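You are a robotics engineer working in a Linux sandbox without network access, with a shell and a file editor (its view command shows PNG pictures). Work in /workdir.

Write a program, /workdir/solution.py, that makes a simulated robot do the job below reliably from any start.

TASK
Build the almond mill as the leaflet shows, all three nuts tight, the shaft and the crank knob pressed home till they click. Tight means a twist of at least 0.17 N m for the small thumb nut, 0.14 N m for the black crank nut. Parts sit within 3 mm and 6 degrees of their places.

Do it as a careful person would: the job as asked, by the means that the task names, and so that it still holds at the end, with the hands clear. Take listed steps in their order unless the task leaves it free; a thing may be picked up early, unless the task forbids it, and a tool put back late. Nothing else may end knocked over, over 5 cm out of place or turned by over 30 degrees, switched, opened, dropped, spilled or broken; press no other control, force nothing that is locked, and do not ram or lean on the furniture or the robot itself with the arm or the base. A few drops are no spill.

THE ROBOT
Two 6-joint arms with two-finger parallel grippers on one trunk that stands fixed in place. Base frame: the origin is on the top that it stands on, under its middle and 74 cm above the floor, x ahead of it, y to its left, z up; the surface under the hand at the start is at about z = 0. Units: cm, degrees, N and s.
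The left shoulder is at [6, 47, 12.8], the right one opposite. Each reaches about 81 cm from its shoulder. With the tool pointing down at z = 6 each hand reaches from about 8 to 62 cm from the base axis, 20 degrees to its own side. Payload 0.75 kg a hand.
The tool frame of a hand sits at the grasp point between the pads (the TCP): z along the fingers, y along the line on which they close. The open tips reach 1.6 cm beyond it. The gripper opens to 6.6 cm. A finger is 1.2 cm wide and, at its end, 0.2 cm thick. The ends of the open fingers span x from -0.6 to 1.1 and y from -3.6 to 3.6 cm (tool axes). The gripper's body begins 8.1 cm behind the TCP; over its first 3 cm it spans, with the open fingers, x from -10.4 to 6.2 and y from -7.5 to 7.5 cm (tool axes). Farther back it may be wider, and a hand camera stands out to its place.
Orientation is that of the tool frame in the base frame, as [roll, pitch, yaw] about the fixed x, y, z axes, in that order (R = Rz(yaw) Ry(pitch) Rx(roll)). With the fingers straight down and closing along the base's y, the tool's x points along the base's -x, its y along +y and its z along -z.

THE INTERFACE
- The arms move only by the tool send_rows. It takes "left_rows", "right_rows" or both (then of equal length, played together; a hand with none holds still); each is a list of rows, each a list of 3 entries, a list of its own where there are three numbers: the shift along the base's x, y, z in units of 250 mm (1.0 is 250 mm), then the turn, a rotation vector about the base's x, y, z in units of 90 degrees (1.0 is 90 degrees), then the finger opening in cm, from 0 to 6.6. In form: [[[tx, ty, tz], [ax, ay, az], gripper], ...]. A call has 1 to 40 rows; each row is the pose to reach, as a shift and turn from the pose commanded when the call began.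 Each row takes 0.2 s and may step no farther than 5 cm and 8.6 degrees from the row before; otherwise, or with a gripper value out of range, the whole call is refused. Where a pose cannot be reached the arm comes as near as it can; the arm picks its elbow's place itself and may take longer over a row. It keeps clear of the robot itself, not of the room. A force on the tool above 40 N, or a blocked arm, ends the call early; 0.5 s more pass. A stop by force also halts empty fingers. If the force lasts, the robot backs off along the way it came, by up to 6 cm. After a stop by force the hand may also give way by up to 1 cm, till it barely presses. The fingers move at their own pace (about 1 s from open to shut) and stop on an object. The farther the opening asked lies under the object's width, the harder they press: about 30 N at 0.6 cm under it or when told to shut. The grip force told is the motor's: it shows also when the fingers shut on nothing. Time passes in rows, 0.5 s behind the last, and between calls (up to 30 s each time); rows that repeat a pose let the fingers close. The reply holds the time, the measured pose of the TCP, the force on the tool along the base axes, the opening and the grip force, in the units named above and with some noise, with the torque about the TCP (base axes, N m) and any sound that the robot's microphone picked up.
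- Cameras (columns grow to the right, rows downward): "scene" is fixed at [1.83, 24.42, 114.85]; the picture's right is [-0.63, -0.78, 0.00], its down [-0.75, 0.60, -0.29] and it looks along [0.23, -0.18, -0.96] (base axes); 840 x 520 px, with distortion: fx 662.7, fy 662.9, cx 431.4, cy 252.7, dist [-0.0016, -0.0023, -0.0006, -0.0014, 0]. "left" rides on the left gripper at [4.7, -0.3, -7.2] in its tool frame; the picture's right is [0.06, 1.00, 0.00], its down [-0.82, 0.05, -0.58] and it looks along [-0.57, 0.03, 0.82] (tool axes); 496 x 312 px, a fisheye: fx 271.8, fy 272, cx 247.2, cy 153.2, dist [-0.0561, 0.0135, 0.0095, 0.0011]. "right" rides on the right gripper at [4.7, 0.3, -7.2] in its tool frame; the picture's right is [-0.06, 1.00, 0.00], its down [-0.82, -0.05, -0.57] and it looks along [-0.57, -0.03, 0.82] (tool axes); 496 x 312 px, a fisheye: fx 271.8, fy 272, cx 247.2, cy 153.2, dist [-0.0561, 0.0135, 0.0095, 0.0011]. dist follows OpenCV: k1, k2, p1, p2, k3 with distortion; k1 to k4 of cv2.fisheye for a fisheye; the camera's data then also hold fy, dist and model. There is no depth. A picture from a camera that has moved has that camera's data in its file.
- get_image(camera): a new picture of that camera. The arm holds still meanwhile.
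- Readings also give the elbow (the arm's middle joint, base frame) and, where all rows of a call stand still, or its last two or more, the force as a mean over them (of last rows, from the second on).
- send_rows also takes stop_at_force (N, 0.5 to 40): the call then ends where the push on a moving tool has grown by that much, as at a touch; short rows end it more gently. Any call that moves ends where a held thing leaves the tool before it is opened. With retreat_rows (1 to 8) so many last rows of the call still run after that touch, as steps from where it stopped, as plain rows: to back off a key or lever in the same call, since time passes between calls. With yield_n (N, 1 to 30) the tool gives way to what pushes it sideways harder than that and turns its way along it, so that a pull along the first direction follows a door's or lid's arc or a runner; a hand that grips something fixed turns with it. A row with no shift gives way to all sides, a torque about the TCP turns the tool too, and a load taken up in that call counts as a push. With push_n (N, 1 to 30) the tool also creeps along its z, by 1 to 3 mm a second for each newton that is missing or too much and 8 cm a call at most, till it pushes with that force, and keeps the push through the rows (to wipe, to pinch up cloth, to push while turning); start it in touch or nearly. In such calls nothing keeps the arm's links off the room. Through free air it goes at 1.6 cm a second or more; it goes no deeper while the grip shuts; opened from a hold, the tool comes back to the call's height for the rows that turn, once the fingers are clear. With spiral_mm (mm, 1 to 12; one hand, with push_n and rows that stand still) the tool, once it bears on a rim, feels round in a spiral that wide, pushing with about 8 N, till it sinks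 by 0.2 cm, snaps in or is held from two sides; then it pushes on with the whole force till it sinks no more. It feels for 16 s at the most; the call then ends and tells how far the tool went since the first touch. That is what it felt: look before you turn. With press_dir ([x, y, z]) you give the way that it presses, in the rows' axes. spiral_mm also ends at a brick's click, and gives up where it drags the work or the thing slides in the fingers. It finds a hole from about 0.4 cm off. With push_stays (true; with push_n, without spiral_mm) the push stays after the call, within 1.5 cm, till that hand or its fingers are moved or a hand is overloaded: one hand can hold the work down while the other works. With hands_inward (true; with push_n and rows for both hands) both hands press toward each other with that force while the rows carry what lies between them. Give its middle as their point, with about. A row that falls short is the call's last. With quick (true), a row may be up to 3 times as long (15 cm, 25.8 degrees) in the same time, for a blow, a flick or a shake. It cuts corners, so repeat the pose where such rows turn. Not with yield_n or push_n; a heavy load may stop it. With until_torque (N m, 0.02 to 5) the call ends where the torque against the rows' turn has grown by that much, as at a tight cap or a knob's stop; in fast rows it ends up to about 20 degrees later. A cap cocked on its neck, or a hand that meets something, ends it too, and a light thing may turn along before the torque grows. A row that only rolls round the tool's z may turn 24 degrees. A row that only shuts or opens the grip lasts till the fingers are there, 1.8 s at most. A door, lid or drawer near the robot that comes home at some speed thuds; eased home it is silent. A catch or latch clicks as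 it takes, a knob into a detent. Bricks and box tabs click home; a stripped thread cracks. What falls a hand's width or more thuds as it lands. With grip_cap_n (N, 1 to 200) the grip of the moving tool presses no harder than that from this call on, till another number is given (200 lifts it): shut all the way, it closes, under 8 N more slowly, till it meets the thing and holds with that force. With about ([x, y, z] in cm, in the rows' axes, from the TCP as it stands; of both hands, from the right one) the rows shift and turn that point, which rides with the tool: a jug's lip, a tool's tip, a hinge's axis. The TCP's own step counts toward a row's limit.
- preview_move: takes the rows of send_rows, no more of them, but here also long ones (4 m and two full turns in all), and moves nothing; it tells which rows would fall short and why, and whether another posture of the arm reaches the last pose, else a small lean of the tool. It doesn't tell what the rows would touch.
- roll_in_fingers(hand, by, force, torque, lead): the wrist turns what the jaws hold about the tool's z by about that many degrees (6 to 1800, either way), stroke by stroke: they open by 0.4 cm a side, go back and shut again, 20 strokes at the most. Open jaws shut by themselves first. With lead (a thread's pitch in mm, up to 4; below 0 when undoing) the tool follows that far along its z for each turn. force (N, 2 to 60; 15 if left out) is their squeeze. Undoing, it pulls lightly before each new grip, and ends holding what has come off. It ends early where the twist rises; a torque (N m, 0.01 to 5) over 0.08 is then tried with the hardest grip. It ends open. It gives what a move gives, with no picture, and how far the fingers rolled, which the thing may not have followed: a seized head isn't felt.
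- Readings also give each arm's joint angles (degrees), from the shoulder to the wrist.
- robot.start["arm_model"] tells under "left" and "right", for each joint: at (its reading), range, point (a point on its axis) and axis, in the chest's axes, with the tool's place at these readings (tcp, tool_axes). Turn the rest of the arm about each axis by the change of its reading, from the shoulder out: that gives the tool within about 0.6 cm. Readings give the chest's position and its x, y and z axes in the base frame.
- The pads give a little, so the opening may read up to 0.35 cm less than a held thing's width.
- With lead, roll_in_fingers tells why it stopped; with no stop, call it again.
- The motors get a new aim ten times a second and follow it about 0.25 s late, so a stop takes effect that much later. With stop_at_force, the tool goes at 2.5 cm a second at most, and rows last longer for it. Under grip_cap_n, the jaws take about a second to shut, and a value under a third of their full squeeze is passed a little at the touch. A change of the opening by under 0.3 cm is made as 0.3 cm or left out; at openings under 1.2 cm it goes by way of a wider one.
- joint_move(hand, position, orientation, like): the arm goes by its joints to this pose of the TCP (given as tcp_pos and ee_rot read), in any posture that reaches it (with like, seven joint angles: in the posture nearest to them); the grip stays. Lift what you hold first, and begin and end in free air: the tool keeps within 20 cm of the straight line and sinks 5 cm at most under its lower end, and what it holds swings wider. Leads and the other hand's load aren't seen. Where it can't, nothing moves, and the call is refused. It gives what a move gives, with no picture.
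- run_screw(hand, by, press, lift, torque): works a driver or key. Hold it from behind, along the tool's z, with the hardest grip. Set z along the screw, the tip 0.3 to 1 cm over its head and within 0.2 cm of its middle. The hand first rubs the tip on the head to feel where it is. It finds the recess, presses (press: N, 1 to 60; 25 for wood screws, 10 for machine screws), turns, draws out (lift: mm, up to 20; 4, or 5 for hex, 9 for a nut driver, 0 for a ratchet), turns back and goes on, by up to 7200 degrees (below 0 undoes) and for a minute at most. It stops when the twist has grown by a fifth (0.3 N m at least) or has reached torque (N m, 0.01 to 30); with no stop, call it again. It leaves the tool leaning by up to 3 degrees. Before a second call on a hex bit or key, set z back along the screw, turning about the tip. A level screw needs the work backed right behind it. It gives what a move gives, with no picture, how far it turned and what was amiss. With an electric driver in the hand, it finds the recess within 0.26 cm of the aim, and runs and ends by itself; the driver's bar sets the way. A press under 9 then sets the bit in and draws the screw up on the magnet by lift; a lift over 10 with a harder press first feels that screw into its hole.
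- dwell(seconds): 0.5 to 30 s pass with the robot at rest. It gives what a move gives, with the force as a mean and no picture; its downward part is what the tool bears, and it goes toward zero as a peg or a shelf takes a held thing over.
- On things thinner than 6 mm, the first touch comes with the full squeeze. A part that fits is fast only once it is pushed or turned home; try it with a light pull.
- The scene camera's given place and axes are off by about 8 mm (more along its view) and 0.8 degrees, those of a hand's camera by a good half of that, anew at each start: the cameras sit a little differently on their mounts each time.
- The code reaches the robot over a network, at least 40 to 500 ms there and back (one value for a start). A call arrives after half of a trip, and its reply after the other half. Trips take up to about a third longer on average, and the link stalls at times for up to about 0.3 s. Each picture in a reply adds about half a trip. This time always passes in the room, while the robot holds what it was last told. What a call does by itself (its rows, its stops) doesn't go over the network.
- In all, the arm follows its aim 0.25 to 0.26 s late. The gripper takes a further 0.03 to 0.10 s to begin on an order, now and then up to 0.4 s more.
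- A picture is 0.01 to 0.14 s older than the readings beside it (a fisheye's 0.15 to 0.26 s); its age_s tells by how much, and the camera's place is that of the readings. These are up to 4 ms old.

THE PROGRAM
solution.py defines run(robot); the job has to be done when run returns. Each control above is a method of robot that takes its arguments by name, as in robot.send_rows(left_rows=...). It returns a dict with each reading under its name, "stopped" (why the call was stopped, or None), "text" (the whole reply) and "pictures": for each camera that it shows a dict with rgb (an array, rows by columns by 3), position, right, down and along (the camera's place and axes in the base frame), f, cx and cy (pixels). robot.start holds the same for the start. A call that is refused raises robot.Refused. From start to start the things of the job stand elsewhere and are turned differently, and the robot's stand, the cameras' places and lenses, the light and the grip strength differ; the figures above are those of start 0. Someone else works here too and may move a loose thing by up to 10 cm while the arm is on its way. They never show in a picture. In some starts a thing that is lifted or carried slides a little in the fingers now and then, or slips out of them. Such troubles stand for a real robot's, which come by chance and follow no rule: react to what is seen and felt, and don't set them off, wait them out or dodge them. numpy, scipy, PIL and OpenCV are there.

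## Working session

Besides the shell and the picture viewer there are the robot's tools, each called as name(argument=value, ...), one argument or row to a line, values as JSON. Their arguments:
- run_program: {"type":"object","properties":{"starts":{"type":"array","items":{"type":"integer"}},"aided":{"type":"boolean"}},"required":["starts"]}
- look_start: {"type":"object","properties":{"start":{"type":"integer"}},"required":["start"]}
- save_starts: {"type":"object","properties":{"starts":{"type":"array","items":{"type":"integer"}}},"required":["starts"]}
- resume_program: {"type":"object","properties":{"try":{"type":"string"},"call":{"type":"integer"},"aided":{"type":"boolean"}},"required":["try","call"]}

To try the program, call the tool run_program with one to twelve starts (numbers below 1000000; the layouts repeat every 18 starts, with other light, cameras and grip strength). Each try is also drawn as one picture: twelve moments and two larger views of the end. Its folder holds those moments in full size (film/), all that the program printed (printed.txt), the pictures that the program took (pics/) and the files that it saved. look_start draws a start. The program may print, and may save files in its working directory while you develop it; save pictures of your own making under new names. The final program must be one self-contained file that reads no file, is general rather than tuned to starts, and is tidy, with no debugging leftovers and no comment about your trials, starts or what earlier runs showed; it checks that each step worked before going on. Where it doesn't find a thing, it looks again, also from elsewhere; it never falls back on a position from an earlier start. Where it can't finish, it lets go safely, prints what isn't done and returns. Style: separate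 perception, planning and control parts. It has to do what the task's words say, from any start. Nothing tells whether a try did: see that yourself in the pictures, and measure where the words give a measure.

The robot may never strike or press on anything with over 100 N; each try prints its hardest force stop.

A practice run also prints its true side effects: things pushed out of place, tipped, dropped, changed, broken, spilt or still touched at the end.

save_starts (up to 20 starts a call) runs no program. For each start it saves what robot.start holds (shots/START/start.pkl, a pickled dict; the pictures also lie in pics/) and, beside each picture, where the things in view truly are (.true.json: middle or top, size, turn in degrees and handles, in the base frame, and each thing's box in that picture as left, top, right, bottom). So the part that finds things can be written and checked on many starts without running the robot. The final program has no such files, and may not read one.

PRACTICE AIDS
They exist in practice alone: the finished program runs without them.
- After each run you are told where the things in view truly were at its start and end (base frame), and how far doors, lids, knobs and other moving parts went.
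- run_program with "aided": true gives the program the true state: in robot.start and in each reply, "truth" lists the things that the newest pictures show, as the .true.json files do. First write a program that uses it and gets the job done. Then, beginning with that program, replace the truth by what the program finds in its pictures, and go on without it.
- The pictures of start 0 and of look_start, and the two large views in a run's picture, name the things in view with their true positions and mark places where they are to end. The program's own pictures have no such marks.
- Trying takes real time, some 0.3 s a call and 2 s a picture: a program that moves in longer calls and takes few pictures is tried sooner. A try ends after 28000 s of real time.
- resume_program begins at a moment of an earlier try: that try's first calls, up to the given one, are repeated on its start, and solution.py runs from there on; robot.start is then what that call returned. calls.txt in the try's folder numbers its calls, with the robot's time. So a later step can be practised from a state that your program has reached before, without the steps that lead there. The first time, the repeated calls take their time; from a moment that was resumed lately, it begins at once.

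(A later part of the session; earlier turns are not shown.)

```bash
cd /workdir; ls; ls dev dev/src runs; wc -l dev/src/*.py dev/*.py
```

```text
dev
pics
runs
shots
solution.py
start0
v
dev:
all.py
ba005.pkl
cal0.pkl
cal0.py
cam.py
crop.py
dims.py
dims2.py
e1.py
e2.py
e3.py
e4.py
fing.py
fing2.py
harness.py
lib0.py
load.py
mk.sh
mont.py
servofit.py
sfm1.py
sfm2.py
sfm3.py
src
tracks005.pkl
x0.py
x1.py

dev/src:
00_geometry.py
10_solids.py
15_arm.py
17_parts.py
20_view.py
30_plan.py
40_control.py

runs:
002_start17
003_start0
004_start0
005_start0
006_start0
007_start0
   118 dev/src/00_geometry.py
   157 dev/src/10_solids.py
    76 dev/src/15_arm.py
   124 dev/src/17_parts.py
   273 dev/src/20_view.py
   116 dev/src/30_plan.py
   142 dev/src/40_control.py
   546 dev/all.py
    20 dev/cal0.py
    19 dev/cam.py
     7 dev/crop.py
    66 dev/dims.py
    20 dev/dims2.py
    19 dev/e1.py
    36 dev/e2.py
    36 dev/e3.py
    24 dev/e4.py
    19 dev/fing.py
    37 dev/fing2.py
    27 dev/harness.py
    62 dev/lib0.py
    33 dev/load.py
    17 dev/mont.py
     8 dev/servofit.py
    44 dev/sfm1.py
    44 dev/sfm2.py
    53 dev/sfm3.py
    33 dev/x0.py
    12 dev/x1.py
  2188 total
```

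```bash
cd /workdir/dev; cat src/00_geometry.py src/10_solids.py src/15_arm.py
```

```text
"""Builds the almond mill of the leaflet with two soft arms and their hand cameras.

The file has five parts: geometry and models, perception, planning, control, and the job.
Lengths are in cm, angles in degrees, and poses are 4 x 4 matrices in the robot's base frame.
"""
import itertools
from dataclasses import dataclass, field
from functools import cached_property

import cv2
import numpy as np
from scipy.optimize import least_squares, linear_sum_assignment
from scipy.spatial import ConvexHull
from scipy.spatial.transform import Rotation

# ======================================================================================
# GEOMETRY AND MODELS
# ======================================================================================

HANDS = ("left", "right")
UP = np.array([0.0, 0.0, 1.0])
DOWN = np.diag([-1.0, 1.0, -1.0, 1.0])


def shift(x=0.0, y=0.0, z=0.0):
    pose = np.eye(4)
    pose[:3, 3] = x, y, z
    return pose


def _turn(angle, i, j):
    pose = np.eye(4)
    c, s = np.cos(np.radians(angle)), np.sin(np.radians(angle))
    pose[i, i], pose[i, j], pose[j, i], pose[j, j] = c, -s, s, c
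    return pose


def turn_x(angle):
    return _turn(angle, 1, 2)


def turn_y(angle):
    return _turn(angle, 2, 0)


def turn_z(angle):
    return _turn(angle, 0, 1)


def make_pose(position, rotation):
    pose = np.eye(4)
    pose[:3, :3], pose[:3, 3] = rotation, position
    return pose


def inverse(pose):
    return make_pose(-pose[:3, :3].T @ pose[:3, 3], pose[:3, :3].T)


def apply(pose, points):
    return np.asarray(points, float) @ pose[:3, :3].T + pose[:3, 3]


def twist(six):
    """The pose made of a shift and a rotation vector."""
    return make_pose(six[:3], cv2.Rodrigues(np.radians(np.asarray(six[3:], float)))[0])


def rotation_between(start, end):
    return Rotation.from_matrix(end[:3, :3] @ start[:3, :3].T).as_rotvec(degrees=True)


def blend(start, end, share):
    turned = twist([0, 0, 0, *(rotation_between(start, end) * share)]) @ start
    return make_pose(start[:3, 3] + share * (end[:3, 3] - start[:3, 3]), turned[:3, :3])


def raised(pose, height):
    return shift(z=height) @ pose


def heading(vector):
    return float(np.degrees(np.arctan2(vector[1], vector[0])))


def yaw_of(pose):
    return heading(pose[:3, 0])


def tilt_of(pose):
    return float(np.degrees(np.arccos(np.clip(pose[2, 2], -1, 1))))


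def upright(position, yaw=0.0):
    return shift(*position) @ turn_z(yaw)


def wrap(angle, period=360.0):
    return (angle + period / 2) % period - period / 2


def norm(vectors):
    return np.linalg.norm(vectors, axis=-1)


def unit(vectors):
    return vectors / np.maximum(norm(vectors), 1e-9)[..., None]


def flat_distance(a, b):
    return float(norm(a[:2, 3] - b[:2, 3]))


def circle(radius, count, z=0.0):
    angles = np.arange(count) * 2 * np.pi / count
    return np.c_[radius * np.cos(angles), radius * np.sin(angles), np.full(count, z)]


class Prism:
    """A polygon drawn up from one height to another, with round holes (x, y, radius)."""

    def __init__(self, corners, bottom, top, holes=()):
        self.corners = np.array(corners, float)
        self.bottom, self.top, self.holes = bottom, top, holes
        self.sides = np.roll(self.corners, -1, 0) - self.corners

    def edges(self, eye, spacing):
        """Points along the edges, and the edges' directions there."""
        lines, rings = [], []
        for corner, side in zip(self.corners, self.sides):
            lines.append(((*corner, self.bottom), (*corner, self.top)))
            lines += [((*corner, z), (*(corner + side), z)) for z in (self.bottom, self.top)]
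        for x, y, radius in self.holes:
            rings += [((x, y, z), radius) for z in (self.bottom, self.top)]
        return _sample_edges(lines, rings, spacing)

    def crossings(self, origins, rays):
        """Distances at which the rays meet each face; NaN where they miss it."""
        offset = self.corners[None] - origins[:, None, :2]
        across = rays[:, 0:1] * self.sides[:, 1] - rays[:, 1:2] * self.sides[:, 0] + 1e-12
        far = (offset[..., 0] * self.sides[:, 1] - offset[..., 1] * self.sides[:, 0]) / across
        along = (offset[..., 0] * rays[:, 1:2] - offset[..., 1] * rays[:, 0:1]) / across
        z = origins[:, 2:] + far * rays[:, 2:]
        hit = (along >= 0) & (along <= 1) & (z >= self.bottom) & (z <= self.top)
        found = [np.where(hit, far, np.nan)]
        for level in (self.bottom, self.top):
            far = (level - origins[:, 2:]) / (rays[:, 2:] + 1e-12)
            inside = self._covers(origins[:, :2] + far * rays[:, :2])
            found.append(np.where(inside[:, None], far, np.nan))
        return np.hstack(found)

    def _covers(self, points):
        offset = points[:, None] - self.corners[None]
        share = offset[..., 1] / (self.sides[:, 1] + 1e-12)
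        crossed = (share >= 0) & (share < 1) & (offset[..., 0] < share * self.sides[:, 0])
        inside = crossed.sum(1) % 2 == 1
        for x, y, radius in self.holes:
            inside &= norm(points - (x, y)) > radius
        return inside

    def hull(self):
        return np.array([(*c, z) for c in self.corners for z in (self.bottom, self.top)])

    def excess(self, points):
        """How far the points lie outside the bounding box, along each of its axes."""
        hull = self.hull()
        return np.maximum(hull.min(0) - points, points - hull.max(0))


class Lathe:
    """A closed profile of (radius, height) points, turned about an upright axis."""

    def __init__(self, profile, x=0.0, y=0.0):
        self.profile = np.array(profile, float)
        self.centre = np.array([x, y, 0.0])
        self.steps = np.roll(self.profile, -1, 0) - self.profile

    def edges(self, eye, spacing):
        """Points along the rims and along the outline seen from the eye, with directions."""
        eye = eye - self.centre
        lines = []
        for (r, z), (dr, dz) in zip(self.profile, self.steps):
            if abs(dz) < 0.1 or r + dr / 2 < 0.01:
                continue
            cosine = (r + dr / dz * (eye[2] - z)) / max(norm(eye[:2]), 1e-6)
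            for side in (-1, 1) if abs(cosine) < 1 else ():
                angle = np.arctan2(eye[1], eye[0]) + side * np.arccos(cosine)
                out = np.array([np.cos(angle), np.sin(angle), 0.0])
                start = self.centre + out * r + UP * z
                lines.append((start, start + out * dr + UP * dz))
        rings = [(self.centre + UP * z, r) for r, z in self.profile if r > 0]
        return _sample_edges(lines, rings, spacing)

    def crossings(self, origins, rays):
        """Distances at which the rays meet each face; NaN where they miss it."""
        origins = origins - self.centre
        found = []
        for (r, z), (dr, dz) in zip(self.profile, self.steps):
            if r + dr / 2 < 0.01:
                continue
            if abs(dz) < 1e-6:
                far = (z - origins[:, 2]) / (rays[:, 2] + 1e-12)
                share = (norm(origins[:, :2] + far[:, None] * rays[:, :2]) - r) / dr
                found.append(np.where((share >= 0) & (share <= 1), far, np.nan))
                continue
            radius, growth = r + dr / dz * (origins[:, 2] - z), dr / dz * rays[:, 2]
            a = (rays[:, :2] ** 2).sum(1) - growth ** 2 + 1e-12
            b = (rays[:, :2] * origins[:, :2]).sum(1) - radius * growth
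            square = b * b - a * ((origins[:, :2] ** 2).sum(1) - radius ** 2)
            for sign in (-1, 1):
                far = (sign * np.sqrt(np.abs(square)) - b) / a
                share = (origins[:, 2] + far * rays[:, 2] - z) / dz
                found.append(np.where((square > 0) & (share >= 0) & (share <= 1), far, np.nan))
        return np.array(found).T

    def hull(self):
        return np.vstack([circle(r, 12, z) for r, z in self.profile]) + self.centre

    def excess(self, points):
        """How far the points lie outside the bounding cylinder, across and along it."""
        (radius, top), bottom = self.profile.max(0), self.profile[:, 1].min()
        return np.c_[norm(points[:, :2] - self.centre[:2]) - radius,
                     np.maximum(bottom - points[:, 2], points[:, 2] - top)]


def _sample_edges(lines, rings, spacing):
    points, directions = [], []
    for start, end in np.array(lines, float).reshape(-1, 2, 3):
        count = max(1, int(norm(end - start) / spacing))
        points.append(start + (end - start) * ((np.arange(count) + 0.5) / count)[:, None])
        directions.append(np.tile(unit(end - start), (count, 1)))
    for centre, radius in rings:
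        out = circle(1.0, max(8, int(2 * np.pi * radius / spacing)))
        points.append(centre + out * radius)
        directions.append(np.c_[-out[:, 1], out[:, 0], out[:, 2]])
    return np.vstack(points), np.vstack(directions)


def block(x0, x1, y0, y1, bottom, top, holes=()):
    return Prism([(x0, y0), (x1, y0), (x1, y1), (x0, y1)], bottom, top, holes)


class Shape:
    """Solids that make up one part; its origin is in the middle of its foot."""

    def __init__(self, *solids):
        self.solids = solids
        self.hull = np.vstack([solid.hull() for solid in solids])
        self.low, self.high = self.hull.min(0), self.hull.max(0)
        self.middle = (self.low + self.high) / 2
        self.radius = float(norm(self.hull[:, :2]).max())
        self.height = float(self.high[2])

    def edges(self, eye, spacing):
        points, directions = zip(*(solid.edges(eye, spacing) for solid in self.solids))
        return np.vstack(points), np.vstack(directions)

    def hides(self, points, eye):
        """Which of the points the shape keeps from the eye's sight."""
        rays, reach = unit(eye - points), norm(eye - points)
        hidden = np.zeros(len(points), bool)
        near = norm(np.cross(self.middle - points, rays)) < norm(self.high - self.middle)
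        for solid in self.solids:
            test = np.flatnonzero(near & ~hidden)
            if len(test):
                far = solid.crossings(points[test], rays[test])
                hidden[test] = ((far > 0.06) & (far < reach[test, None])).any(1)
        return hidden

    def clearance(self, points):
        """Each point's distance from the shape's rough bounds; below zero inside them."""
        excesses = (solid.excess(points) for solid in self.solids)
        return np.min([norm(np.maximum(e, 0)) + np.minimum(e.max(1), 0) for e in excesses], 0)


class Kinematics:
    """One arm's geometry. Its six angles: waist, shoulder, elbow, roll, pitch and twist."""

    def __init__(self, model, chest):
        points, at = np.array(model["point"]), model["at"]
        self.sign = float(np.sign(model["axis"][0][2]))
        self.shoulder = points[1] + chest
        upper = points[3] - points[1]
        self.upper, self.fore = norm(upper), norm(points[5] - points[3])
        self.hand = norm(np.array(model["tcp"]) - points[5])
        outward = turn_z(self.sign * at[0])[:3, 0]
        self.crook = heading((upper[2], upper @ outward)) - at[1]
        self.limits = np.array(model["range"])[[0, 1, 3, 4, 5, 6]]

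    def angles(self, readings):
        sign = self.sign
        return np.array(readings)[[0, 1, 3, 4, 5, 6]] * (sign, 1, 1, sign, 1, sign)

    def elbow(self, angles):
        lean = turn_z(angles[0]) @ turn_y(angles[1] + self.crook)
        return self.shoulder + lean[:3, 2] * self.upper

    def forward(self, angles):
        forearm = turn_z(angles[0]) @ turn_y(angles[1] + angles[2]) @ shift(z=self.fore)
        wrist = turn_z(angles[3]) @ turn_y(angles[4]) @ turn_z(angles[5])
        return shift(*self.elbow(angles)) @ forearm @ wrist @ shift(z=self.hand)

    def solve(self, pose):
        """The angles for a tool pose, elbow up and wrist bent down; None out of reach."""
        wrist = pose[:3, 3] - pose[:3, 2] * self.hand - self.shoulder
        span, a, b = norm(wrist), self.upper, self.fore
        if not 5 < span < a + b:
            return None
        waist, lean = heading(wrist), heading((wrist[2], norm(wrist[:2])))
        upper = lean - np.degrees(np.arccos((a * a + span * span - b * b) / (2 * a * span)))
        fore = lean + np.degrees(np.arccos((b * b + span * span - a * a) / (2 * b * span)))
        rest = (turn_z(waist) @ turn_y(fore))[:3, :3].T @ pose[:3, :3]
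        return np.array([waist, upper - self.crook, fore - upper + self.crook,
                         heading(rest[:, 2]), tilt_of(rest), heading((-rest[2, 0], rest[2, 1]))])


# One finger in the tool's axes, with y counted outward from its pad: its blade, its root,
# and the three edges that its own camera sees against the background.
FINGER_BLADE = [(-0.2, 0, 1.6), (0.92, 0, 1.6), (-0.2, 0.17, 1.6), (0.92, 0.17, 1.6),
                (-2.25, 0.6, -4.2), (-2.25, 2.6, -4.2), (2.3, 0.65, -4.2), (2.1, 2.6, -4.2),
                (1.75, 2.05, -2.5)]
FINGER_ROOT = [(x, y, z) for y in (0.65, 2.62)
               for x, z in ((2.2, -3.9), (2.7, -4.45), (2.8, -5.2), (2.3, -7.0), (-2.1, -7.0),
                            (-2.5, -5.0), (-2.25, -4.0))]
FINGER_EDGES = [((1.71, 2.01, -2.5), (0.89, 0.17, 1.6)), ((0.89, 0.01, 1.6), (-0.06, 0, 1.6)),
                ((-0.06, 0, 1.6), (-2.21, 0.6, -4.2))]
FINGER_HULLS = [ConvexHull(points).equations for points in (FINGER_BLADE, FINGER_ROOT)]
PAD = np.array([0.3, 0.0, 1.0])
WIDEST = 6.6

# The hand behind the fingers as boxes (x, y and z ranges): rail, motor, and the two cameras.
HAND_BOXES = [((-2.6, 2.3), (-7.5, 7.5), (-11.3, -8.1)), ((-3.4, 2.0), (-2.2, 2.2), (-21, -12)),
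              ((2.8, 6.2), (-1.2, 1.2), (-9.0, -6.9)), ((-10.6, -3.4), (-2.3, 2.3), (-13, -9.6))]


def _grid(box, step):
    axes = [np.linspace(low, high, int(np.ceil((high - low) / step)) + 1) for low, high in box]
    return np.array(list(itertools.product(*axes)))


HAND_POINTS = np.vstack([_grid(box, 1.8) for box in HAND_BOXES])
FINGER_POINTS = np.vstack([np.linspace(FINGER_BLADE[tip], FINGER_BLADE[root], 6)
                           for tip, root in ((0, 4), (1, 6), (2, 5), (3, 7))] + [FINGER_ROOT])


def both_fingers(points, opening):
    """Points of one finger as those of both, in the tool's axes."""
    points = np.array(points, float) + (0, opening / 2, 0)
    return np.concatenate([points, points * (1, -1, 1)])
```

```bash
cd /workdir/dev; cat src/17_parts.py src/20_view.py
```

```text
@dataclass(frozen=True)
class Grip:
    """A way to hold a part: where the pads meet it, and how the tool stands there."""

    point: tuple
    width: float
    yaw: float = 0.0
    lean: float = 0.0
    spare: float = 1.6

    @property
    def opening(self):
        return min(WIDEST, self.width + self.spare)

    def tool(self, tilt):
        """The tool's pose in the part's axes, tilted about the line on which it closes."""
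        sink = 0.6 * np.cos(np.radians(tilt)) + 0.55 * abs(np.sin(np.radians(tilt))) - 0.6
        return (shift(*self.point) @ turn_z(self.yaw) @ turn_x(self.lean) @ shift(z=sink)
                @ turn_y(-tilt) @ DOWN @ shift(*-PAD))


@dataclass(frozen=True)
class Kind:
    """A kind of thing. period: the turn after which it looks the same; 0 if it is round."""

    name: str
    shape: Shape
    period: float = 0
    grips: tuple = ()


def _base_shape():
    front = [(4.3, 4.3), (4.84, 4.3), (4.84, 4.78), (5.76, 4.78), (5.76, 4.3), (6.3, 4.3),
             (6.3, 6.3), (4.3, 6.3)]
    back = front + [(4.3, 5.76), (4.78, 5.76), (4.78, 4.84), (4.3, 4.84)]
    posts = [Prism(np.array(back if y > 0 else front) * (x, y), 1.6, 6.6)
             for x in (-1, 1) for y in (-1, 1)]
    studs = [Lathe([(0, 6.6), (0.29, 6.6), (0.29, 8.85), (0, 8.85)], a, a) for a in (-5.5, 5.5)]
    return Shape(block(-7.72, 7.72, -7.72, 7.72, 0.35, 1.6), *posts, *studs)


def _drawer_shape():
    walls = [(-4.1, -4.7), (-3.6, -4.7), (-3.6, 5.0), (3.6, 5.0), (3.6, -4.7), (4.1, -4.7),
             (4.1, 5.5), (-4.1, 5.5)]
    return Shape(Prism(walls, 0, 4.0), block(-4.1, 4.1, -5.5, -4.7, 0, 4.7),
                 block(-3.6, 3.6, -4.7, 5.0, 0, 0.5))


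def _flanged(bore, neck, neck_height, radius, height):
    return Shape(Lathe([(bore, 0), (neck, 0), (neck, neck_height), (radius, neck_height),
                        (radius, height), (bore, height)]))


def _tube(bore, radius, bottom, top):
    return Lathe([(bore, bottom), (radius, bottom), (radius, top), (bore, top)])


def _both_ways(point, width, yaw=0.0, lean=0.0, spare=1.6):
    return Grip(point, width, yaw, lean, spare), Grip(point, width, yaw + 180, -lean, spare)


BASE = Kind("mill base", _base_shape(), 360)
PANEL = Kind("side panel", Shape(block(-4.7, 4.7, -0.4, 0.4, 0, 5.0)), 180,
             _both_ways((0, 0, 3.8), 0.8, spare=1.3))
DRAWER = Kind("meal drawer", _drawer_shape(), 360,
              _both_ways((3.85, -0.6, 2.6), 0.5, 90, spare=1.1)
              + _both_ways((-3.85, -0.6, 2.6), 0.5, 90, spare=1.1))
DECK = Kind("green deck plate",
            Shape(block(-6.7, 6.7, -6.7, 6.7, 0, 1.0,
                        [(5.5, 5.5, 0.33), (-5.5, -5.5, 0.33), (0, 0, 1.85)]),
                  _tube(2.36, 2.89, 1.0, 2.2), _tube(0.42, 0.86, 1.0, 1.6)), 180,
            tuple(Grip((0, 0, 1.8), 5.8, yaw) for yaw in range(0, 180, 15)))
THUMB_NUT = Kind("small thumb nut", _flanged(0.3, 0.6, 0.58, 1.23, 1.5),
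                 grips=(Grip((0, 0, 1.15), 2.5),))
SHAFT = Kind("shaft", Shape(Lathe([(0, 0), (0.39, 0), (0.39, 11.3), (0.28, 11.5), (0, 11.5)])),
             grips=(Grip((0, 0, 9.5), 0.8, spare=2.0),))
CONE = Kind("cone burr",
            Shape(Lathe([(0.44, 0), (1.4, 0), (0.9, 1.2), (0.9, 2.1), (0.44, 2.1)])),
            grips=(Grip((0, 0, 1.9), 1.8),))
RING = Kind("ring burr", Shape(_tube(1.73, 2.28, 0, 2.2)), grips=(Grip((0, 0, 1.95), 4.6),))
WORM = Kind("feed worm",
            Shape(Lathe([(0.44, 0.05), (1.0, 0.05), (1.0, 2.0), (0.85, 2.2), (0.44, 2.2)])),
            grips=(Grip((0, 0, 1.4), 2.0),))
HOPPER = Kind("copper hopper",
              Shape(Lathe([(2.37, 0), (2.68, 0), (2.68, 1.37), (4.6, 4.22), (4.6, 4.8),
                           (4.23, 4.8), (4.23, 4.28), (2.37, 1.41)])),
              grips=_both_ways((0, 4.42, 4.7), 0.37))
BRIDGE = Kind("black bridge",
              Shape(block(-5.27, 5.27, -1.2, 1.2, 0.58, 1.3, [(0, 0, 0.75)]),
                    block(-5.27, -4.78, -1.2, 1.2, 0, 0.58), block(4.78, 5.27, -1.2, 1.2, 0, 0.58)),
              180, (Grip((0, 0, 1.05), 2.4),))
BUSH = Kind("brass bush", _flanged(0.42, 0.68, 0.8, 1.18, 1.5), grips=(Grip((0, 0, 1.5), 2.4),))
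CRANK = Kind("mill crank",
             Shape(_tube(0.43, 1.14, 0, 1.17), block(0.9, 7.75, -0.7, 0.7, 0, 0.68),
                   Lathe([(0, 0.68), (0.34, 0.68), (0.34, 2.25), (0, 2.25)], 6.95)),
             360, _both_ways((2.3, 0, 0.75), 1.4))
SPACER = Kind("copper spacer", Shape(_tube(0.47, 1.08, 0, 0.8)), grips=(Grip((0, 0, 0.75), 2.2),))
CRANK_NUT = Kind("black crank nut", _flanged(0.4, 0.78, 0.58, 1.38, 1.45),
                 grips=(Grip((0, 0, 1.15), 2.8),))
KNOB = Kind("crank knob",
            Shape(Lathe([(0, 0), (1.07, 0), (1.07, 1.6), (1.38, 2.07), (1.38, 3.08), (0.9, 3.6),
                         (0, 3.6)])),
            grips=(Grip((0, 0, 2.55), 2.8),))
RACK = Kind("panel rack",
            Shape(*(block(-3.5, 3.5, a, b, 0, 1.4)
                    for a, b in ((-5.6, -4.53), (-3.47, -0.53), (0.53, 3.47), (4.53, 5.6)))), 180)
HOLDER = Kind("shaft holder", Shape(_tube(0.48, 1.89, 0, 2.6)))
PEG = Kind("peg rest", Shape(Lathe([(0, 0), (1.6, 0), (1.6, 0.4), (0.33, 0.4), (0.33, 1.15),
                                    (0, 1.15)])))


@dataclass(eq=False)
class Thing:
    """A thing on the table, where it was last seen."""

    kind: Kind
    pose: np.ndarray
    fitted: bool = False

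    @property
    def body(self):
        return self.kind.shape, self.pose


# ======================================================================================
# PERCEPTION
# ======================================================================================

EDGE_BINS = 8


@dataclass
class Calibration:
    """How an arm's joints and its camera truly sit, against what is read."""

    kinematics: Kinematics = None
    joints: np.ndarray = field(default_factory=lambda: np.zeros(6))
    mount: np.ndarray = field(default_factory=lambda: np.zeros(6))

    def correction(self, angles):
        """The pose that takes the tool from where it is read to where it is."""
        if self.kinematics is None:
            return np.eye(4)
        forward = self.kinematics.forward
        return forward(angles + self.joints) @ inverse(forward(angles))


class View:
    """A picture, with the camera's place and, for a hand camera, the hand's state."""

    def __init__(self, picture, calibration, angles=None, read_tool=None, opening=None):
        self.rgb = picture["rgb"]
        self.size = np.array(self.rgb.shape[1::-1])
        self.focal = np.array([picture["f"], picture.get("fy", picture["f"])])
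        self.centre = np.array([picture["cx"], picture["cy"]])
        self.distortion = np.array(picture.get("dist", np.zeros(5)), float)
        self.fisheye = picture.get("model") == "fisheye"
        axes = np.array([picture[name] for name in ("right", "down", "along")]).T
        self.read_pose = make_pose(picture["position"], Rotation.from_matrix(axes).as_matrix())
        self.angles, self.read_tool, self.opening = angles, read_tool, opening
        self.calibrate(calibration)

    def calibrate(self, calibration):
        correction = calibration.correction(self.angles)
        self.pose = correction @ self.read_pose @ twist(calibration.mount)
        self.eye = self.pose[:3, 3]
        self.tool = None if self.read_tool is None else correction @ self.read_tool

    def project(self, points):
        local = (points - self.eye) @ self.pose[:3, :3]
        k = self.distortion
        if self.fisheye:
            radius = np.maximum(norm(local[..., :2]), 1e-9)
            angle = np.arctan2(radius, local[..., 2])
            scale = angle * np.polyval([*k[::-1], 1], angle ** 2) / radius
            return local[..., :2] * scale[..., None] * self.focal + self.centre
        flat = local[..., :2] / np.maximum(local[..., 2:], 1e-3)
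        square = (flat ** 2).sum(-1, keepdims=True)
        skew = 2 * (flat * k[[3, 2]]).sum(-1, keepdims=True)
        flat = flat * (1 + k[0] * square + k[1] * square ** 2 + skew) + square * k[[3, 2]]
        return flat * self.focal + self.centre

    def local_rays(self, pixels):
        flat = ((np.asarray(pixels, float) - self.centre) / self.focal).reshape(-1, 1, 2)
        lens = cv2.fisheye if self.fisheye else cv2
        flat = lens.undistortPoints(flat, np.eye(3), self.distortion).reshape(-1, 2)
        return unit(np.c_[flat, np.ones(len(flat))])

    def rays(self, pixels):
        return self.local_rays(pixels) @ self.pose[:3, :3].T

    def on_level(self, pixels, z):
        rays = self.rays(pixels)
        return self.eye + rays * ((z - self.eye[2]) / np.minimum(rays[:, 2:], -1e-3))

    def scale(self, point):
        """Pixels for each cm at that point."""
        return self.focal[0] / norm(point - self.eye)

    def behind_fingers(self, points, margin=0.08):
        hidden = np.zeros(len(points), bool)
        if self.tool is None:
            return hidden
        local = apply(inverse(self.tool), np.vstack([self.eye, points]))
        for side, planes in itertools.product((-1, 1), FINGER_HULLS):
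            mirrored = local * (1, side, 1) - (0, self.opening / 2, 0)
            heights = mirrored @ planes[:, :3].T + planes[:, 3] - margin
            slope = heights[1:] - heights[0] + 1e-12
            share = -heights[0] / slope
            enter = np.where(slope < 0, share, 0).max(1)
            leave = np.where(slope > 0, share, 1).min(1)
            hidden |= np.maximum(enter, 0) < np.minimum(leave, 1)
        return hidden

    def shows(self, points, margin=0.08):
        pixels = self.project(points)
        inside = ((pixels > 3) & (pixels < self.size - 4)).all(1)
        return inside & ~self.behind_fingers(points, margin)

    @cached_property
    def clear(self):
        """Mask of the pixels that the fingers leave free."""
        columns, rows = np.meshgrid(*(np.arange(1.5, n, 4) for n in self.size))
        points = self.eye + 30 * self.rays(np.c_[columns.ravel(), rows.ravel()])
        free = ~self.behind_fingers(points, 0.15).reshape(rows.shape)
        return cv2.resize(free.astype(np.float32), tuple(self.size)) > 0.9

    @cached_property
    def tones(self):
        """Log brightness and two log colour contrasts."""
        smooth = cv2.GaussianBlur(self.rgb.astype(np.float32), (0, 0), 0.7)
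        red, green, blue = np.moveaxis(np.log(smooth + 20), 2, 0)
        return np.dstack([(red + green + blue) / 3, red - green, (red + green) / 2 - blue])

    @cached_property
    def gradients(self):
        return [cv2.Scharr(self.tones, cv2.CV_32F, *order) / 32 for order in ((1, 0), (0, 1))]

    @cached_property
    def faint(self):
        """The edge strength that is hardly told from the picture's grain."""
        strength = np.sqrt(sum((g ** 2).sum(2) for g in self.gradients))
        return max(0.012, 3.0 * float(np.percentile(strength[self.clear], 35)))

    @cached_property
    def edge_maps(self):
        """For each direction across an edge, how surely one runs through or by each pixel."""
        gx, gy = self.gradients
        total = (gx ** 2 + gy ** 2).sum(2) + 1e-9
        maps = []
        for angle in np.arange(EDGE_BINS) * np.pi / EDGE_BINS:
            c, s = float(np.cos(angle)), float(np.sin(angle))
            power = ((c * gx + s * gy) ** 2).sum(2)
            line = np.zeros((5, 5), np.uint8)
            dx, dy = round(2 * c), round(2 * s)
            cv2.line(line, (2 - dx, 2 - dy), (2 + dx, 2 + dy), 1)
            crest = power / (cv2.dilate(power, line) + 1e-9)
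            sharp = (np.sqrt(power) - np.sqrt(cv2.erode(power, line))) ** 2
            sure = sharp / (sharp + self.faint ** 2 / 2) * crest ** 2 * (power / total) ** 3
            maps.append(np.maximum(sure, 0.7 * cv2.dilate(sure, np.ones((3, 3), np.uint8))))
        return np.array(maps)

    def edges_across(self, pixels, normals, reach):
        """Offsets along each normal at which edges cross it, and how sure each is."""
        steps = np.arange(-reach - 1, reach + 1.1, 0.5)
        spots = (pixels[:, None] + normals[:, None] * steps[:, None]).astype(np.float32)
        along = (normals[:, None, ::-1] * (1, -1)).astype(np.float32)
        slope = sum(cv2.remap(g, spots + along * k, None, cv2.INTER_CUBIC) * n[:, None, None]
                    for g, n in zip(self.gradients, normals.T) for k in (-1, 0, 1))
        strength = norm(slope) / 3
        before, here, after = strength[:, :-2], strength[:, 1:-1], strength[:, 2:]
        peak = (here >= before) & (here > after)
        between = (before - after) / np.minimum(before - 2 * here + after, -1e-9) / 4
        sure = here ** 2 / (here ** 2 + (1.5 * self.faint) ** 2)
        return steps[1:-1] + between * peak, sure * peak


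@dataclass
class Outline:
    """The edges of a shape that a view shows: in the shape's axes and in the picture."""

    points: np.ndarray
    pixels: np.ndarray
    normals: np.ndarray


def outline(view, shape, pose, others=(), spacing=3.0):
    """The edges in sight; others are (shape, pose) pairs that may stand before them."""
    eye = apply(inverse(pose), view.eye)
    points, directions = shape.edges(eye, spacing / view.scale(apply(pose, shape.middle)))
    placed = apply(pose, points)
    keep = np.flatnonzero(view.shows(placed))
    for body, place in ((shape, pose), *others):
        back = inverse(place)
        keep = keep[~body.hides(apply(back, placed[keep]), apply(back, view.eye))]
    pixels = view.project(placed[keep])
    along = unit(view.project(apply(pose, points[keep] + 0.01 * directions[keep])) - pixels)
    return Outline(points[keep], pixels, along[:, ::-1] * (1, -1))


def edge_support(view, edges, moves):
    """The share of an outline that lies on edges, for each move (moves x points x 2)."""
    angles = np.arctan2(edges.normals[:, 1], edges.normals[:, 0])
    bins = np.rint(angles / np.pi * EDGE_BINS).astype(int) % EDGE_BINS
    spots = np.clip(np.rint(edges.pixels + moves), 0, view.size - 1).astype(np.int32)
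    return view.edge_maps[bins, spots[..., 1], spots[..., 0]].sum(-1) / (len(bins) + 8)


def pixel_motion(view, edges, pose, pivot):
    """How each outline point moves in the picture with the six motions about a pivot."""
    local = apply(inverse(pivot) @ pose, edges.points)
    moved = [apply(pivot @ twist(step), local) for step in np.eye(6) * 1e-3]
    return (view.project(np.array(moved)) - edges.pixels) / 1e-3


@dataclass
class Fit:
    """A pose found in pictures: the share of its edges seen there, and their number."""

    pose: np.ndarray
    support: float
    count: int


def refine(views, shape, pose, freedom, others=(), pivot=None, reach=4.0, carried=False):
    """Draws a shape onto the nearest edges of the views.

    freedom: how far the pose may be off, along and about the axes of the pivot, which is given
    in the shape's axes. A carried shape's pose is given in the tool's axes.
    """
    pivot = np.eye(4) if pivot is None else pivot
    stiffness = 1 / np.maximum(np.array(freedom, float), 1e-4) ** 2
    total, support, count = np.zeros(6), 0.0, 0
    for widths in ((reach / 2, reach / 3, reach / 4), (1.0, 0.8, 0.7), (0.7, 0.6, 0.6)):
        rows = []
        for view in views:
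            placed = view.tool @ pose if carried else pose
            edges = outline(view, shape, placed, others)
            if len(edges.points):
                motion = pixel_motion(view, edges, placed, placed @ pivot)
                rows.append(((motion * edges.normals).sum(2).T,
                             *view.edges_across(edges.pixels, edges.normals, np.ceil(reach))))
        if not rows:
            return Fit(pose, 0.0, 0)
        slopes, offsets, sure = (np.vstack(column) for column in zip(*rows))
        step = np.zeros(6)
        for width in np.repeat(widths, 3):
            belief = sure * np.exp(-0.5 * ((offsets - (slopes @ step)[:, None]) / width) ** 2)
            seen = belief.sum(1)
            aim = (belief * offsets).sum(1) / (seen + 1e-9)
            weighted = slopes.T * (seen / (seen + 0.25))
            step = np.linalg.solve(weighted @ slopes + np.diag(stiffness),
                                   weighted @ aim - stiffness * total)
        pose = pose @ pivot @ twist(step) @ inverse(pivot)
        total += step
        near = np.abs(offsets - (slopes @ step)[:, None]) < 1.1
        count = len(slopes)
        support = float((sure * near).max(1).sum() / (count + 8))
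    return Fit(pose, support, count)


def search(views, shape, poses, offsets, others=(), carried=False, keep=1):
    """The best few of the poses, each shifted by its best offset, with their support."""
    found = []
    for pose in poses:
        support, weight = np.zeros(len(offsets)), 1e-9
        for view in views:
            frame = view.tool if carried else np.eye(4)
            edges = outline(view, shape, frame @ pose, others, spacing=4.0)
            if len(edges.points):
                pivot = frame @ shift(*pose[:3, 3])
                moves = np.tensordot(offsets, pixel_motion(view, edges, frame @ pose, pivot)[:3], 1)
                support += edge_support(view, edges, moves) * len(edges.points)
                weight += len(edges.points)
        for _ in range(keep):
            best = support.argmax()
            found.append((support[best] / weight, shift(*offsets[best]) @ pose))
            support[norm(offsets - offsets[best]) < 0.25] = 0
    return sorted(found, key=lambda entry: -entry[0])[:keep]


def offsets_within(step, x=0.0, y=0.0, z=0.0):
    axes = [np.arange(-round(reach / step), round(reach / step) + 1) * step for reach in (x, y, z)]
    return np.array(np.meshgrid(*axes)).reshape(3, -1).T


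def locate(views, shape, pose, within, turn=0.0, others=(), lift=0.03, lean=0.05):
    """Finds a standing shape within some cm and some degrees of a pose."""
    step = 1.5 / max(view.scale(pose[:3, 3]) for view in views)
    count = int(np.ceil(np.radians(turn) * shape.radius / step / 2.5))
    poses = [pose @ turn_z(yaw) for yaw in np.linspace(-turn, turn, 2 * count + 1)]
    found = search(views, shape, poses, offsets_within(step, within, within), others, keep=2)
    freedom = (1, 1, lift, lean, lean, 5 if turn else 0)
    fits = [refine(views, shape, guess, freedom, others) for _, guess in found]
    return max(fits, key=lambda fit: fit.support)
```

```bash
cd /workdir/dev; cat src/30_plan.py src/40_control.py
```

```text
# ======================================================================================
# PLANNING
# ======================================================================================

FARTHEST = 0.985
MAST_RADIUS = 5.5


@dataclass
class Choice:
    """A grip with its tilt, the tool's pose for it, and how much speaks against it."""

    cost: float
    hand: str
    grip: Grip
    tilt: float
    tool: np.ndarray


class Planner:
    """Chooses grips, places and ways that the arms reach and that touch nothing."""

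    def __init__(self, kinematics, things):
        self.kinematics, self.things = kinematics, things
        self.clutter = lambda points: np.zeros(len(points))

    def posture_cost(self, hand, tool):
        arm = self.kinematics[hand]
        angles = arm.solve(tool)
        if angles is None:
            return np.inf
        room = np.minimum(angles - arm.limits[:, 0], arm.limits[:, 1] - angles)
        stretch = norm(tool[:3, 3] - tool[:3, 2] * arm.hand - arm.shoulder) / (arm.upper + arm.fore)
        if room.min() < 5 or stretch > FARTHEST or angles[4] < 15 or abs(angles[3]) > 100:
            return np.inf
        elbow_out = abs(arm.elbow(angles)[1]) - abs(arm.shoulder[1])
        return (max(0, stretch - 0.95) * 30 + max(0, 35 - angles[4]) / 20
                + max(0, 20 - room.min()) / 15 + abs(angles[5]) / 400 + abs(angles[3]) / 200
                + max(0, elbow_out - 8) ** 2 / 4)

    def contact_cost(self, points, margin, ignored=()):
        """Grows as the points come nearer than the margin to a thing or to the mast."""
        gaps = [norm(points[:, :2]).min() - MAST_RADIUS]
        for thing in self.things:
            shape, pose = thing.body
            near = norm(points[:, :2] - pose[:2, 3]) < shape.radius + margin + 1
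            if near.any() and thing not in ignored:
                gaps.append(shape.clearance(apply(inverse(pose), points[near])).min())
        return float(np.sum(np.maximum(0, 1 - np.array(gaps) / margin) ** 2))

    def tool_cost(self, hand, tool, opening, rise, ignored=()):
        """What speaks against a tool pose and against the way straight up from it."""
        cost = max(self.posture_cost(hand, tool), self.posture_cost(hand, raised(tool, rise)))
        if not np.isfinite(cost):
            return cost
        body, fingers = apply(tool, HAND_POINTS), apply(tool, both_fingers(FINGER_POINTS, opening))
        return (cost + 6 * self.contact_cost(body, 1.5) + 6 * max(0, 1.5 - body[:, 2].min()) ** 2
                + 3 * self.contact_cost(fingers, 0.8, ignored)
                + 6 * self.clutter(np.vstack([body, fingers])).max())

    def best_turn(self, hand, kind, pose, held, opening, rise, ignored=(), liking=None):
        """The best tool pose, with its cost, among the turns that leave a part looking alike."""
        options = []
        for yaw in np.arange(0, 360, kind.period or 15):
            tool = pose @ turn_z(yaw) @ held
            cost = self.tool_cost(hand, tool, opening, rise, ignored)
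            options.append((cost + (liking(tool) if liking else 0), tool))
        return min(options, key=lambda option: option[0])

    def transfer(self, hand, thing, goal, rise, tilts, pick_rise=4.0):
        """The best grip with which one hand takes a thing from its place to a goal."""
        best = Choice(np.inf, hand, None, 0, None)
        for tilt, grip in itertools.product(tilts, thing.kind.grips):
            cost = abs(tilt) / 20
            if cost < best.cost:
                held = grip.tool(tilt)
                taking, tool = self.best_turn(hand, thing.kind, thing.pose, held, grip.opening,
                                              pick_rise, [thing])
                cost += taking
            if cost < best.cost:
                cost += self.best_turn(hand, thing.kind, goal, held, grip.width + 0.8, rise,
                                       [thing])[0]
            if cost < best.cost:
                best = Choice(cost, hand, grip, tilt, tool)
        return best

    def within_reach(self, hand, tool):
        """The pose, drawn level toward the shoulder as far as the arm's length demands."""
        arm = self.kinematics[hand]
        wrist = tool[:3, 3] - tool[:3, 2] * arm.hand - arm.shoulder
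        allowed = np.sqrt(max((FARTHEST * (arm.upper + arm.fore)) ** 2 - wrist[2] ** 2, 1))
        return shift(*unit(wrist[:2]) * min(0, allowed - norm(wrist[:2]))) @ tool

    def route(self, hand, start, end, opening, load=None, ignored=()):
        """Poses that lead up, across and down; load: points carried, in the tool's axes."""
        arm = self.kinematics[hand]
        points = np.vstack([HAND_POINTS[::3], both_fingers(FINGER_POINTS[::2], opening)]
                           + ([] if load is None else [load]))
        options = []
        lowest = min(start[2, 3], end[2, 3])
        for level in np.arange(lowest, max(lowest + 4, 36), 2.5):
            ends = [[self.within_reach(hand, raised(pose, rise))
                     for rise in np.linspace(0, max(0, level - pose[2, 3]), 6)]
                    for pose in (start, end)]
            first, last = (arm.solve(column[-1]) for column in ends)
            count = int(np.abs((last - first) * (1, 1, 1, 0.5, 0.5, 0.3)).max() / 2.5) + 3
            across = [arm.forward(angles) for angles in np.linspace(first, last, count)]
            swept = np.vstack([apply(pose, points) for pose in across])
            cost = (self.contact_cost(swept, 3.0, ignored) + self.clutter(swept).max()
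                    + max(0, 3 - swept[:, 2].min()))
            options.append((cost + 0.004 * level, ends[0] + across + ends[1][::-1]))
            if cost < 0.01:
                break
        return min(options, key=lambda option: option[0])[1]


# ======================================================================================
# CONTROL
# ======================================================================================

# Half the angle through which each joint's aim moves before its friction gives way.
JOINT_PLAY = np.array([0.25, 0.5, 0.33, 0.1, 0.1, 0.1])


class Setback(Exception):
    """A step that did not work out."""


class Link:
    """The robot, with its newest readings."""

    def __init__(self, robot):
        self.robot, self.readings = robot, dict(robot.start)
        self.replies = []

    def call(self, control, **arguments):
        try:
            reply = getattr(self.robot, control)(**arguments)
        except self.robot.Refused as refusal:
            raise Setback(f"the robot refused {control}: {refusal}") from refusal
        self.readings.update(reply)
        self.replies.append(reply["text"])
        return reply


class Arm:
    """Moves one hand to true poses, allowing for its calibration and its friction."""

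    def __init__(self, link, hand):
        self.link, self.hand = link, hand
        start = link.readings
        self.kinematics = Kinematics(start["arm_model"][hand], np.array(start["chest position"]))
        self.calibration = Calibration(self.kinematics)
        self.ordered_opening = WIDEST
        self.slack = np.zeros(6)

    def _reading(self, name):
        return np.array(self.link.readings[f"{self.hand}_{name}"], float)

    @property
    def angles(self):
        return self.kinematics.angles(self._reading("joint angles"))

    @property
    def opening(self):
        return float(self._reading("gripper_width"))

    @property
    def force(self):
        return self._reading("wrist_force")

    @property
    def read_tool(self):
        return make_pose(self._reading("tcp_pos"), self.kinematics.forward(self.angles)[:3, :3])

    @property
    def tool(self):
        return self.calibration.correction(self.angles) @ self.read_tool

    def look(self):
        picture = self.link.call("get_image", camera=self.hand)["pictures"][self.hand]
        return View(picture, self.calibration, self.angles, self.read_tool, self.opening)

    def send(self, poses, **options):
        """Plays poses as rows, each as a step from where the tool is; tells why it stopped."""
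        origin = before = self.tool
        stopped = None
        for first in range(0, len(poses), 40):
            rows = [[((pose[:3, 3] - origin[:3, 3]) / 25).tolist(),
                     (rotation_between(origin, pose) / 90).tolist(), float(self.ordered_opening)]
                    for pose in poses[first:first + 40]]
            stopped = self.link.call("send_rows", **{f"{self.hand}_rows": rows}, **options)["stopped"]
            origin = poses[first:first + 40][-1]
            if stopped:
                break
        self._track_slack(before, poses, stopped)
        return stopped

    def _track_slack(self, before, poses, stopped):
        """Notes at which end of its play each joint now lies."""
        aims = [self.kinematics.solve(pose) for pose in (before, *poses, self.tool)]
        if stopped or any(angles is None for angles in aims):
            self.slack[:] = 0
            return
        for step in np.diff(aims[:-1], axis=0):
            self.slack = np.clip(self.slack + step / JOINT_PLAY, -1, 1)

    def follow(self, way, pace=4.0, swing=8.0, rest=0, **options):
        """Moves along poses by at most pace cm and swing degrees a row, easing in and out."""
        way = [self.tool, *way]
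        rows = [max(norm(b[:3, 3] - a[:3, 3]) / pace, norm(rotation_between(a, b)) / swing, 1e-6)
                for a, b in zip(way, way[1:])]
        marks = np.r_[0, np.cumsum(rows)]
        steps = np.ones(int(np.ceil(marks[-1])))
        if marks[-1] * pace > 3:
            steps = np.r_[0.4, steps, 0.5, 0.2]
        spots = np.interp(np.cumsum(steps) / steps.sum() * marks[-1], marks, np.arange(len(way)))
        legs = np.minimum(spots.astype(int), len(way) - 2)
        poses = [blend(way[leg], way[leg + 1], spot - leg) for leg, spot in zip(legs, spots)]
        return self.send(poses + poses[-1:] * rest, **options)

    def _past_friction(self, target):
        """The pose to aim for so that joints that turn back still arrive at the target."""
        now, then = self.kinematics.solve(self.tool), self.kinematics.solve(target)
        if now is None or then is None:
            return target
        urge = np.clip(np.abs(then - now) / 0.12, 0, 1)
        return self.kinematics.forward(
            then + urge * (np.sign(then - now) - self.slack) * JOINT_PLAY)

    def move(self, target, pace=1.5, rest=1, **options):
        return self.follow([self._past_friction(target)], pace, rest=rest, **options)

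    def settle(self, target, across=0.07, along=0.1, tries=5):
        """Corrects until the tool lies that near the target, across and along the vertical."""
        for _ in range(tries):
            tool = self.tool
            level = norm(rotation_between(tool, target)) < 0.8
            if level and flat_distance(tool, target) < across and abs(
                    tool[2, 3] - target[2, 3]) < along:
                return True
            if self.move(make_pose(target[:3, 3], (tool if level else target)[:3, :3])):
                break
        return False

    def descend(self, target, across=0.07, along=0.1):
        """Comes down on a pose in ever shorter steps, correcting with each."""
        for height in (2.2, 1.0, 0.4):
            if self.tool[2, 3] > target[2, 3] + height + 0.25:
                if self.move(raised(target, height)):
                    return False
        return self.settle(target, across, along)

    def set_opening(self, opening, **options):
        self.ordered_opening = float(np.clip(opening, 0, WIDEST))
        self.send([self.tool] * 2, **options)
```

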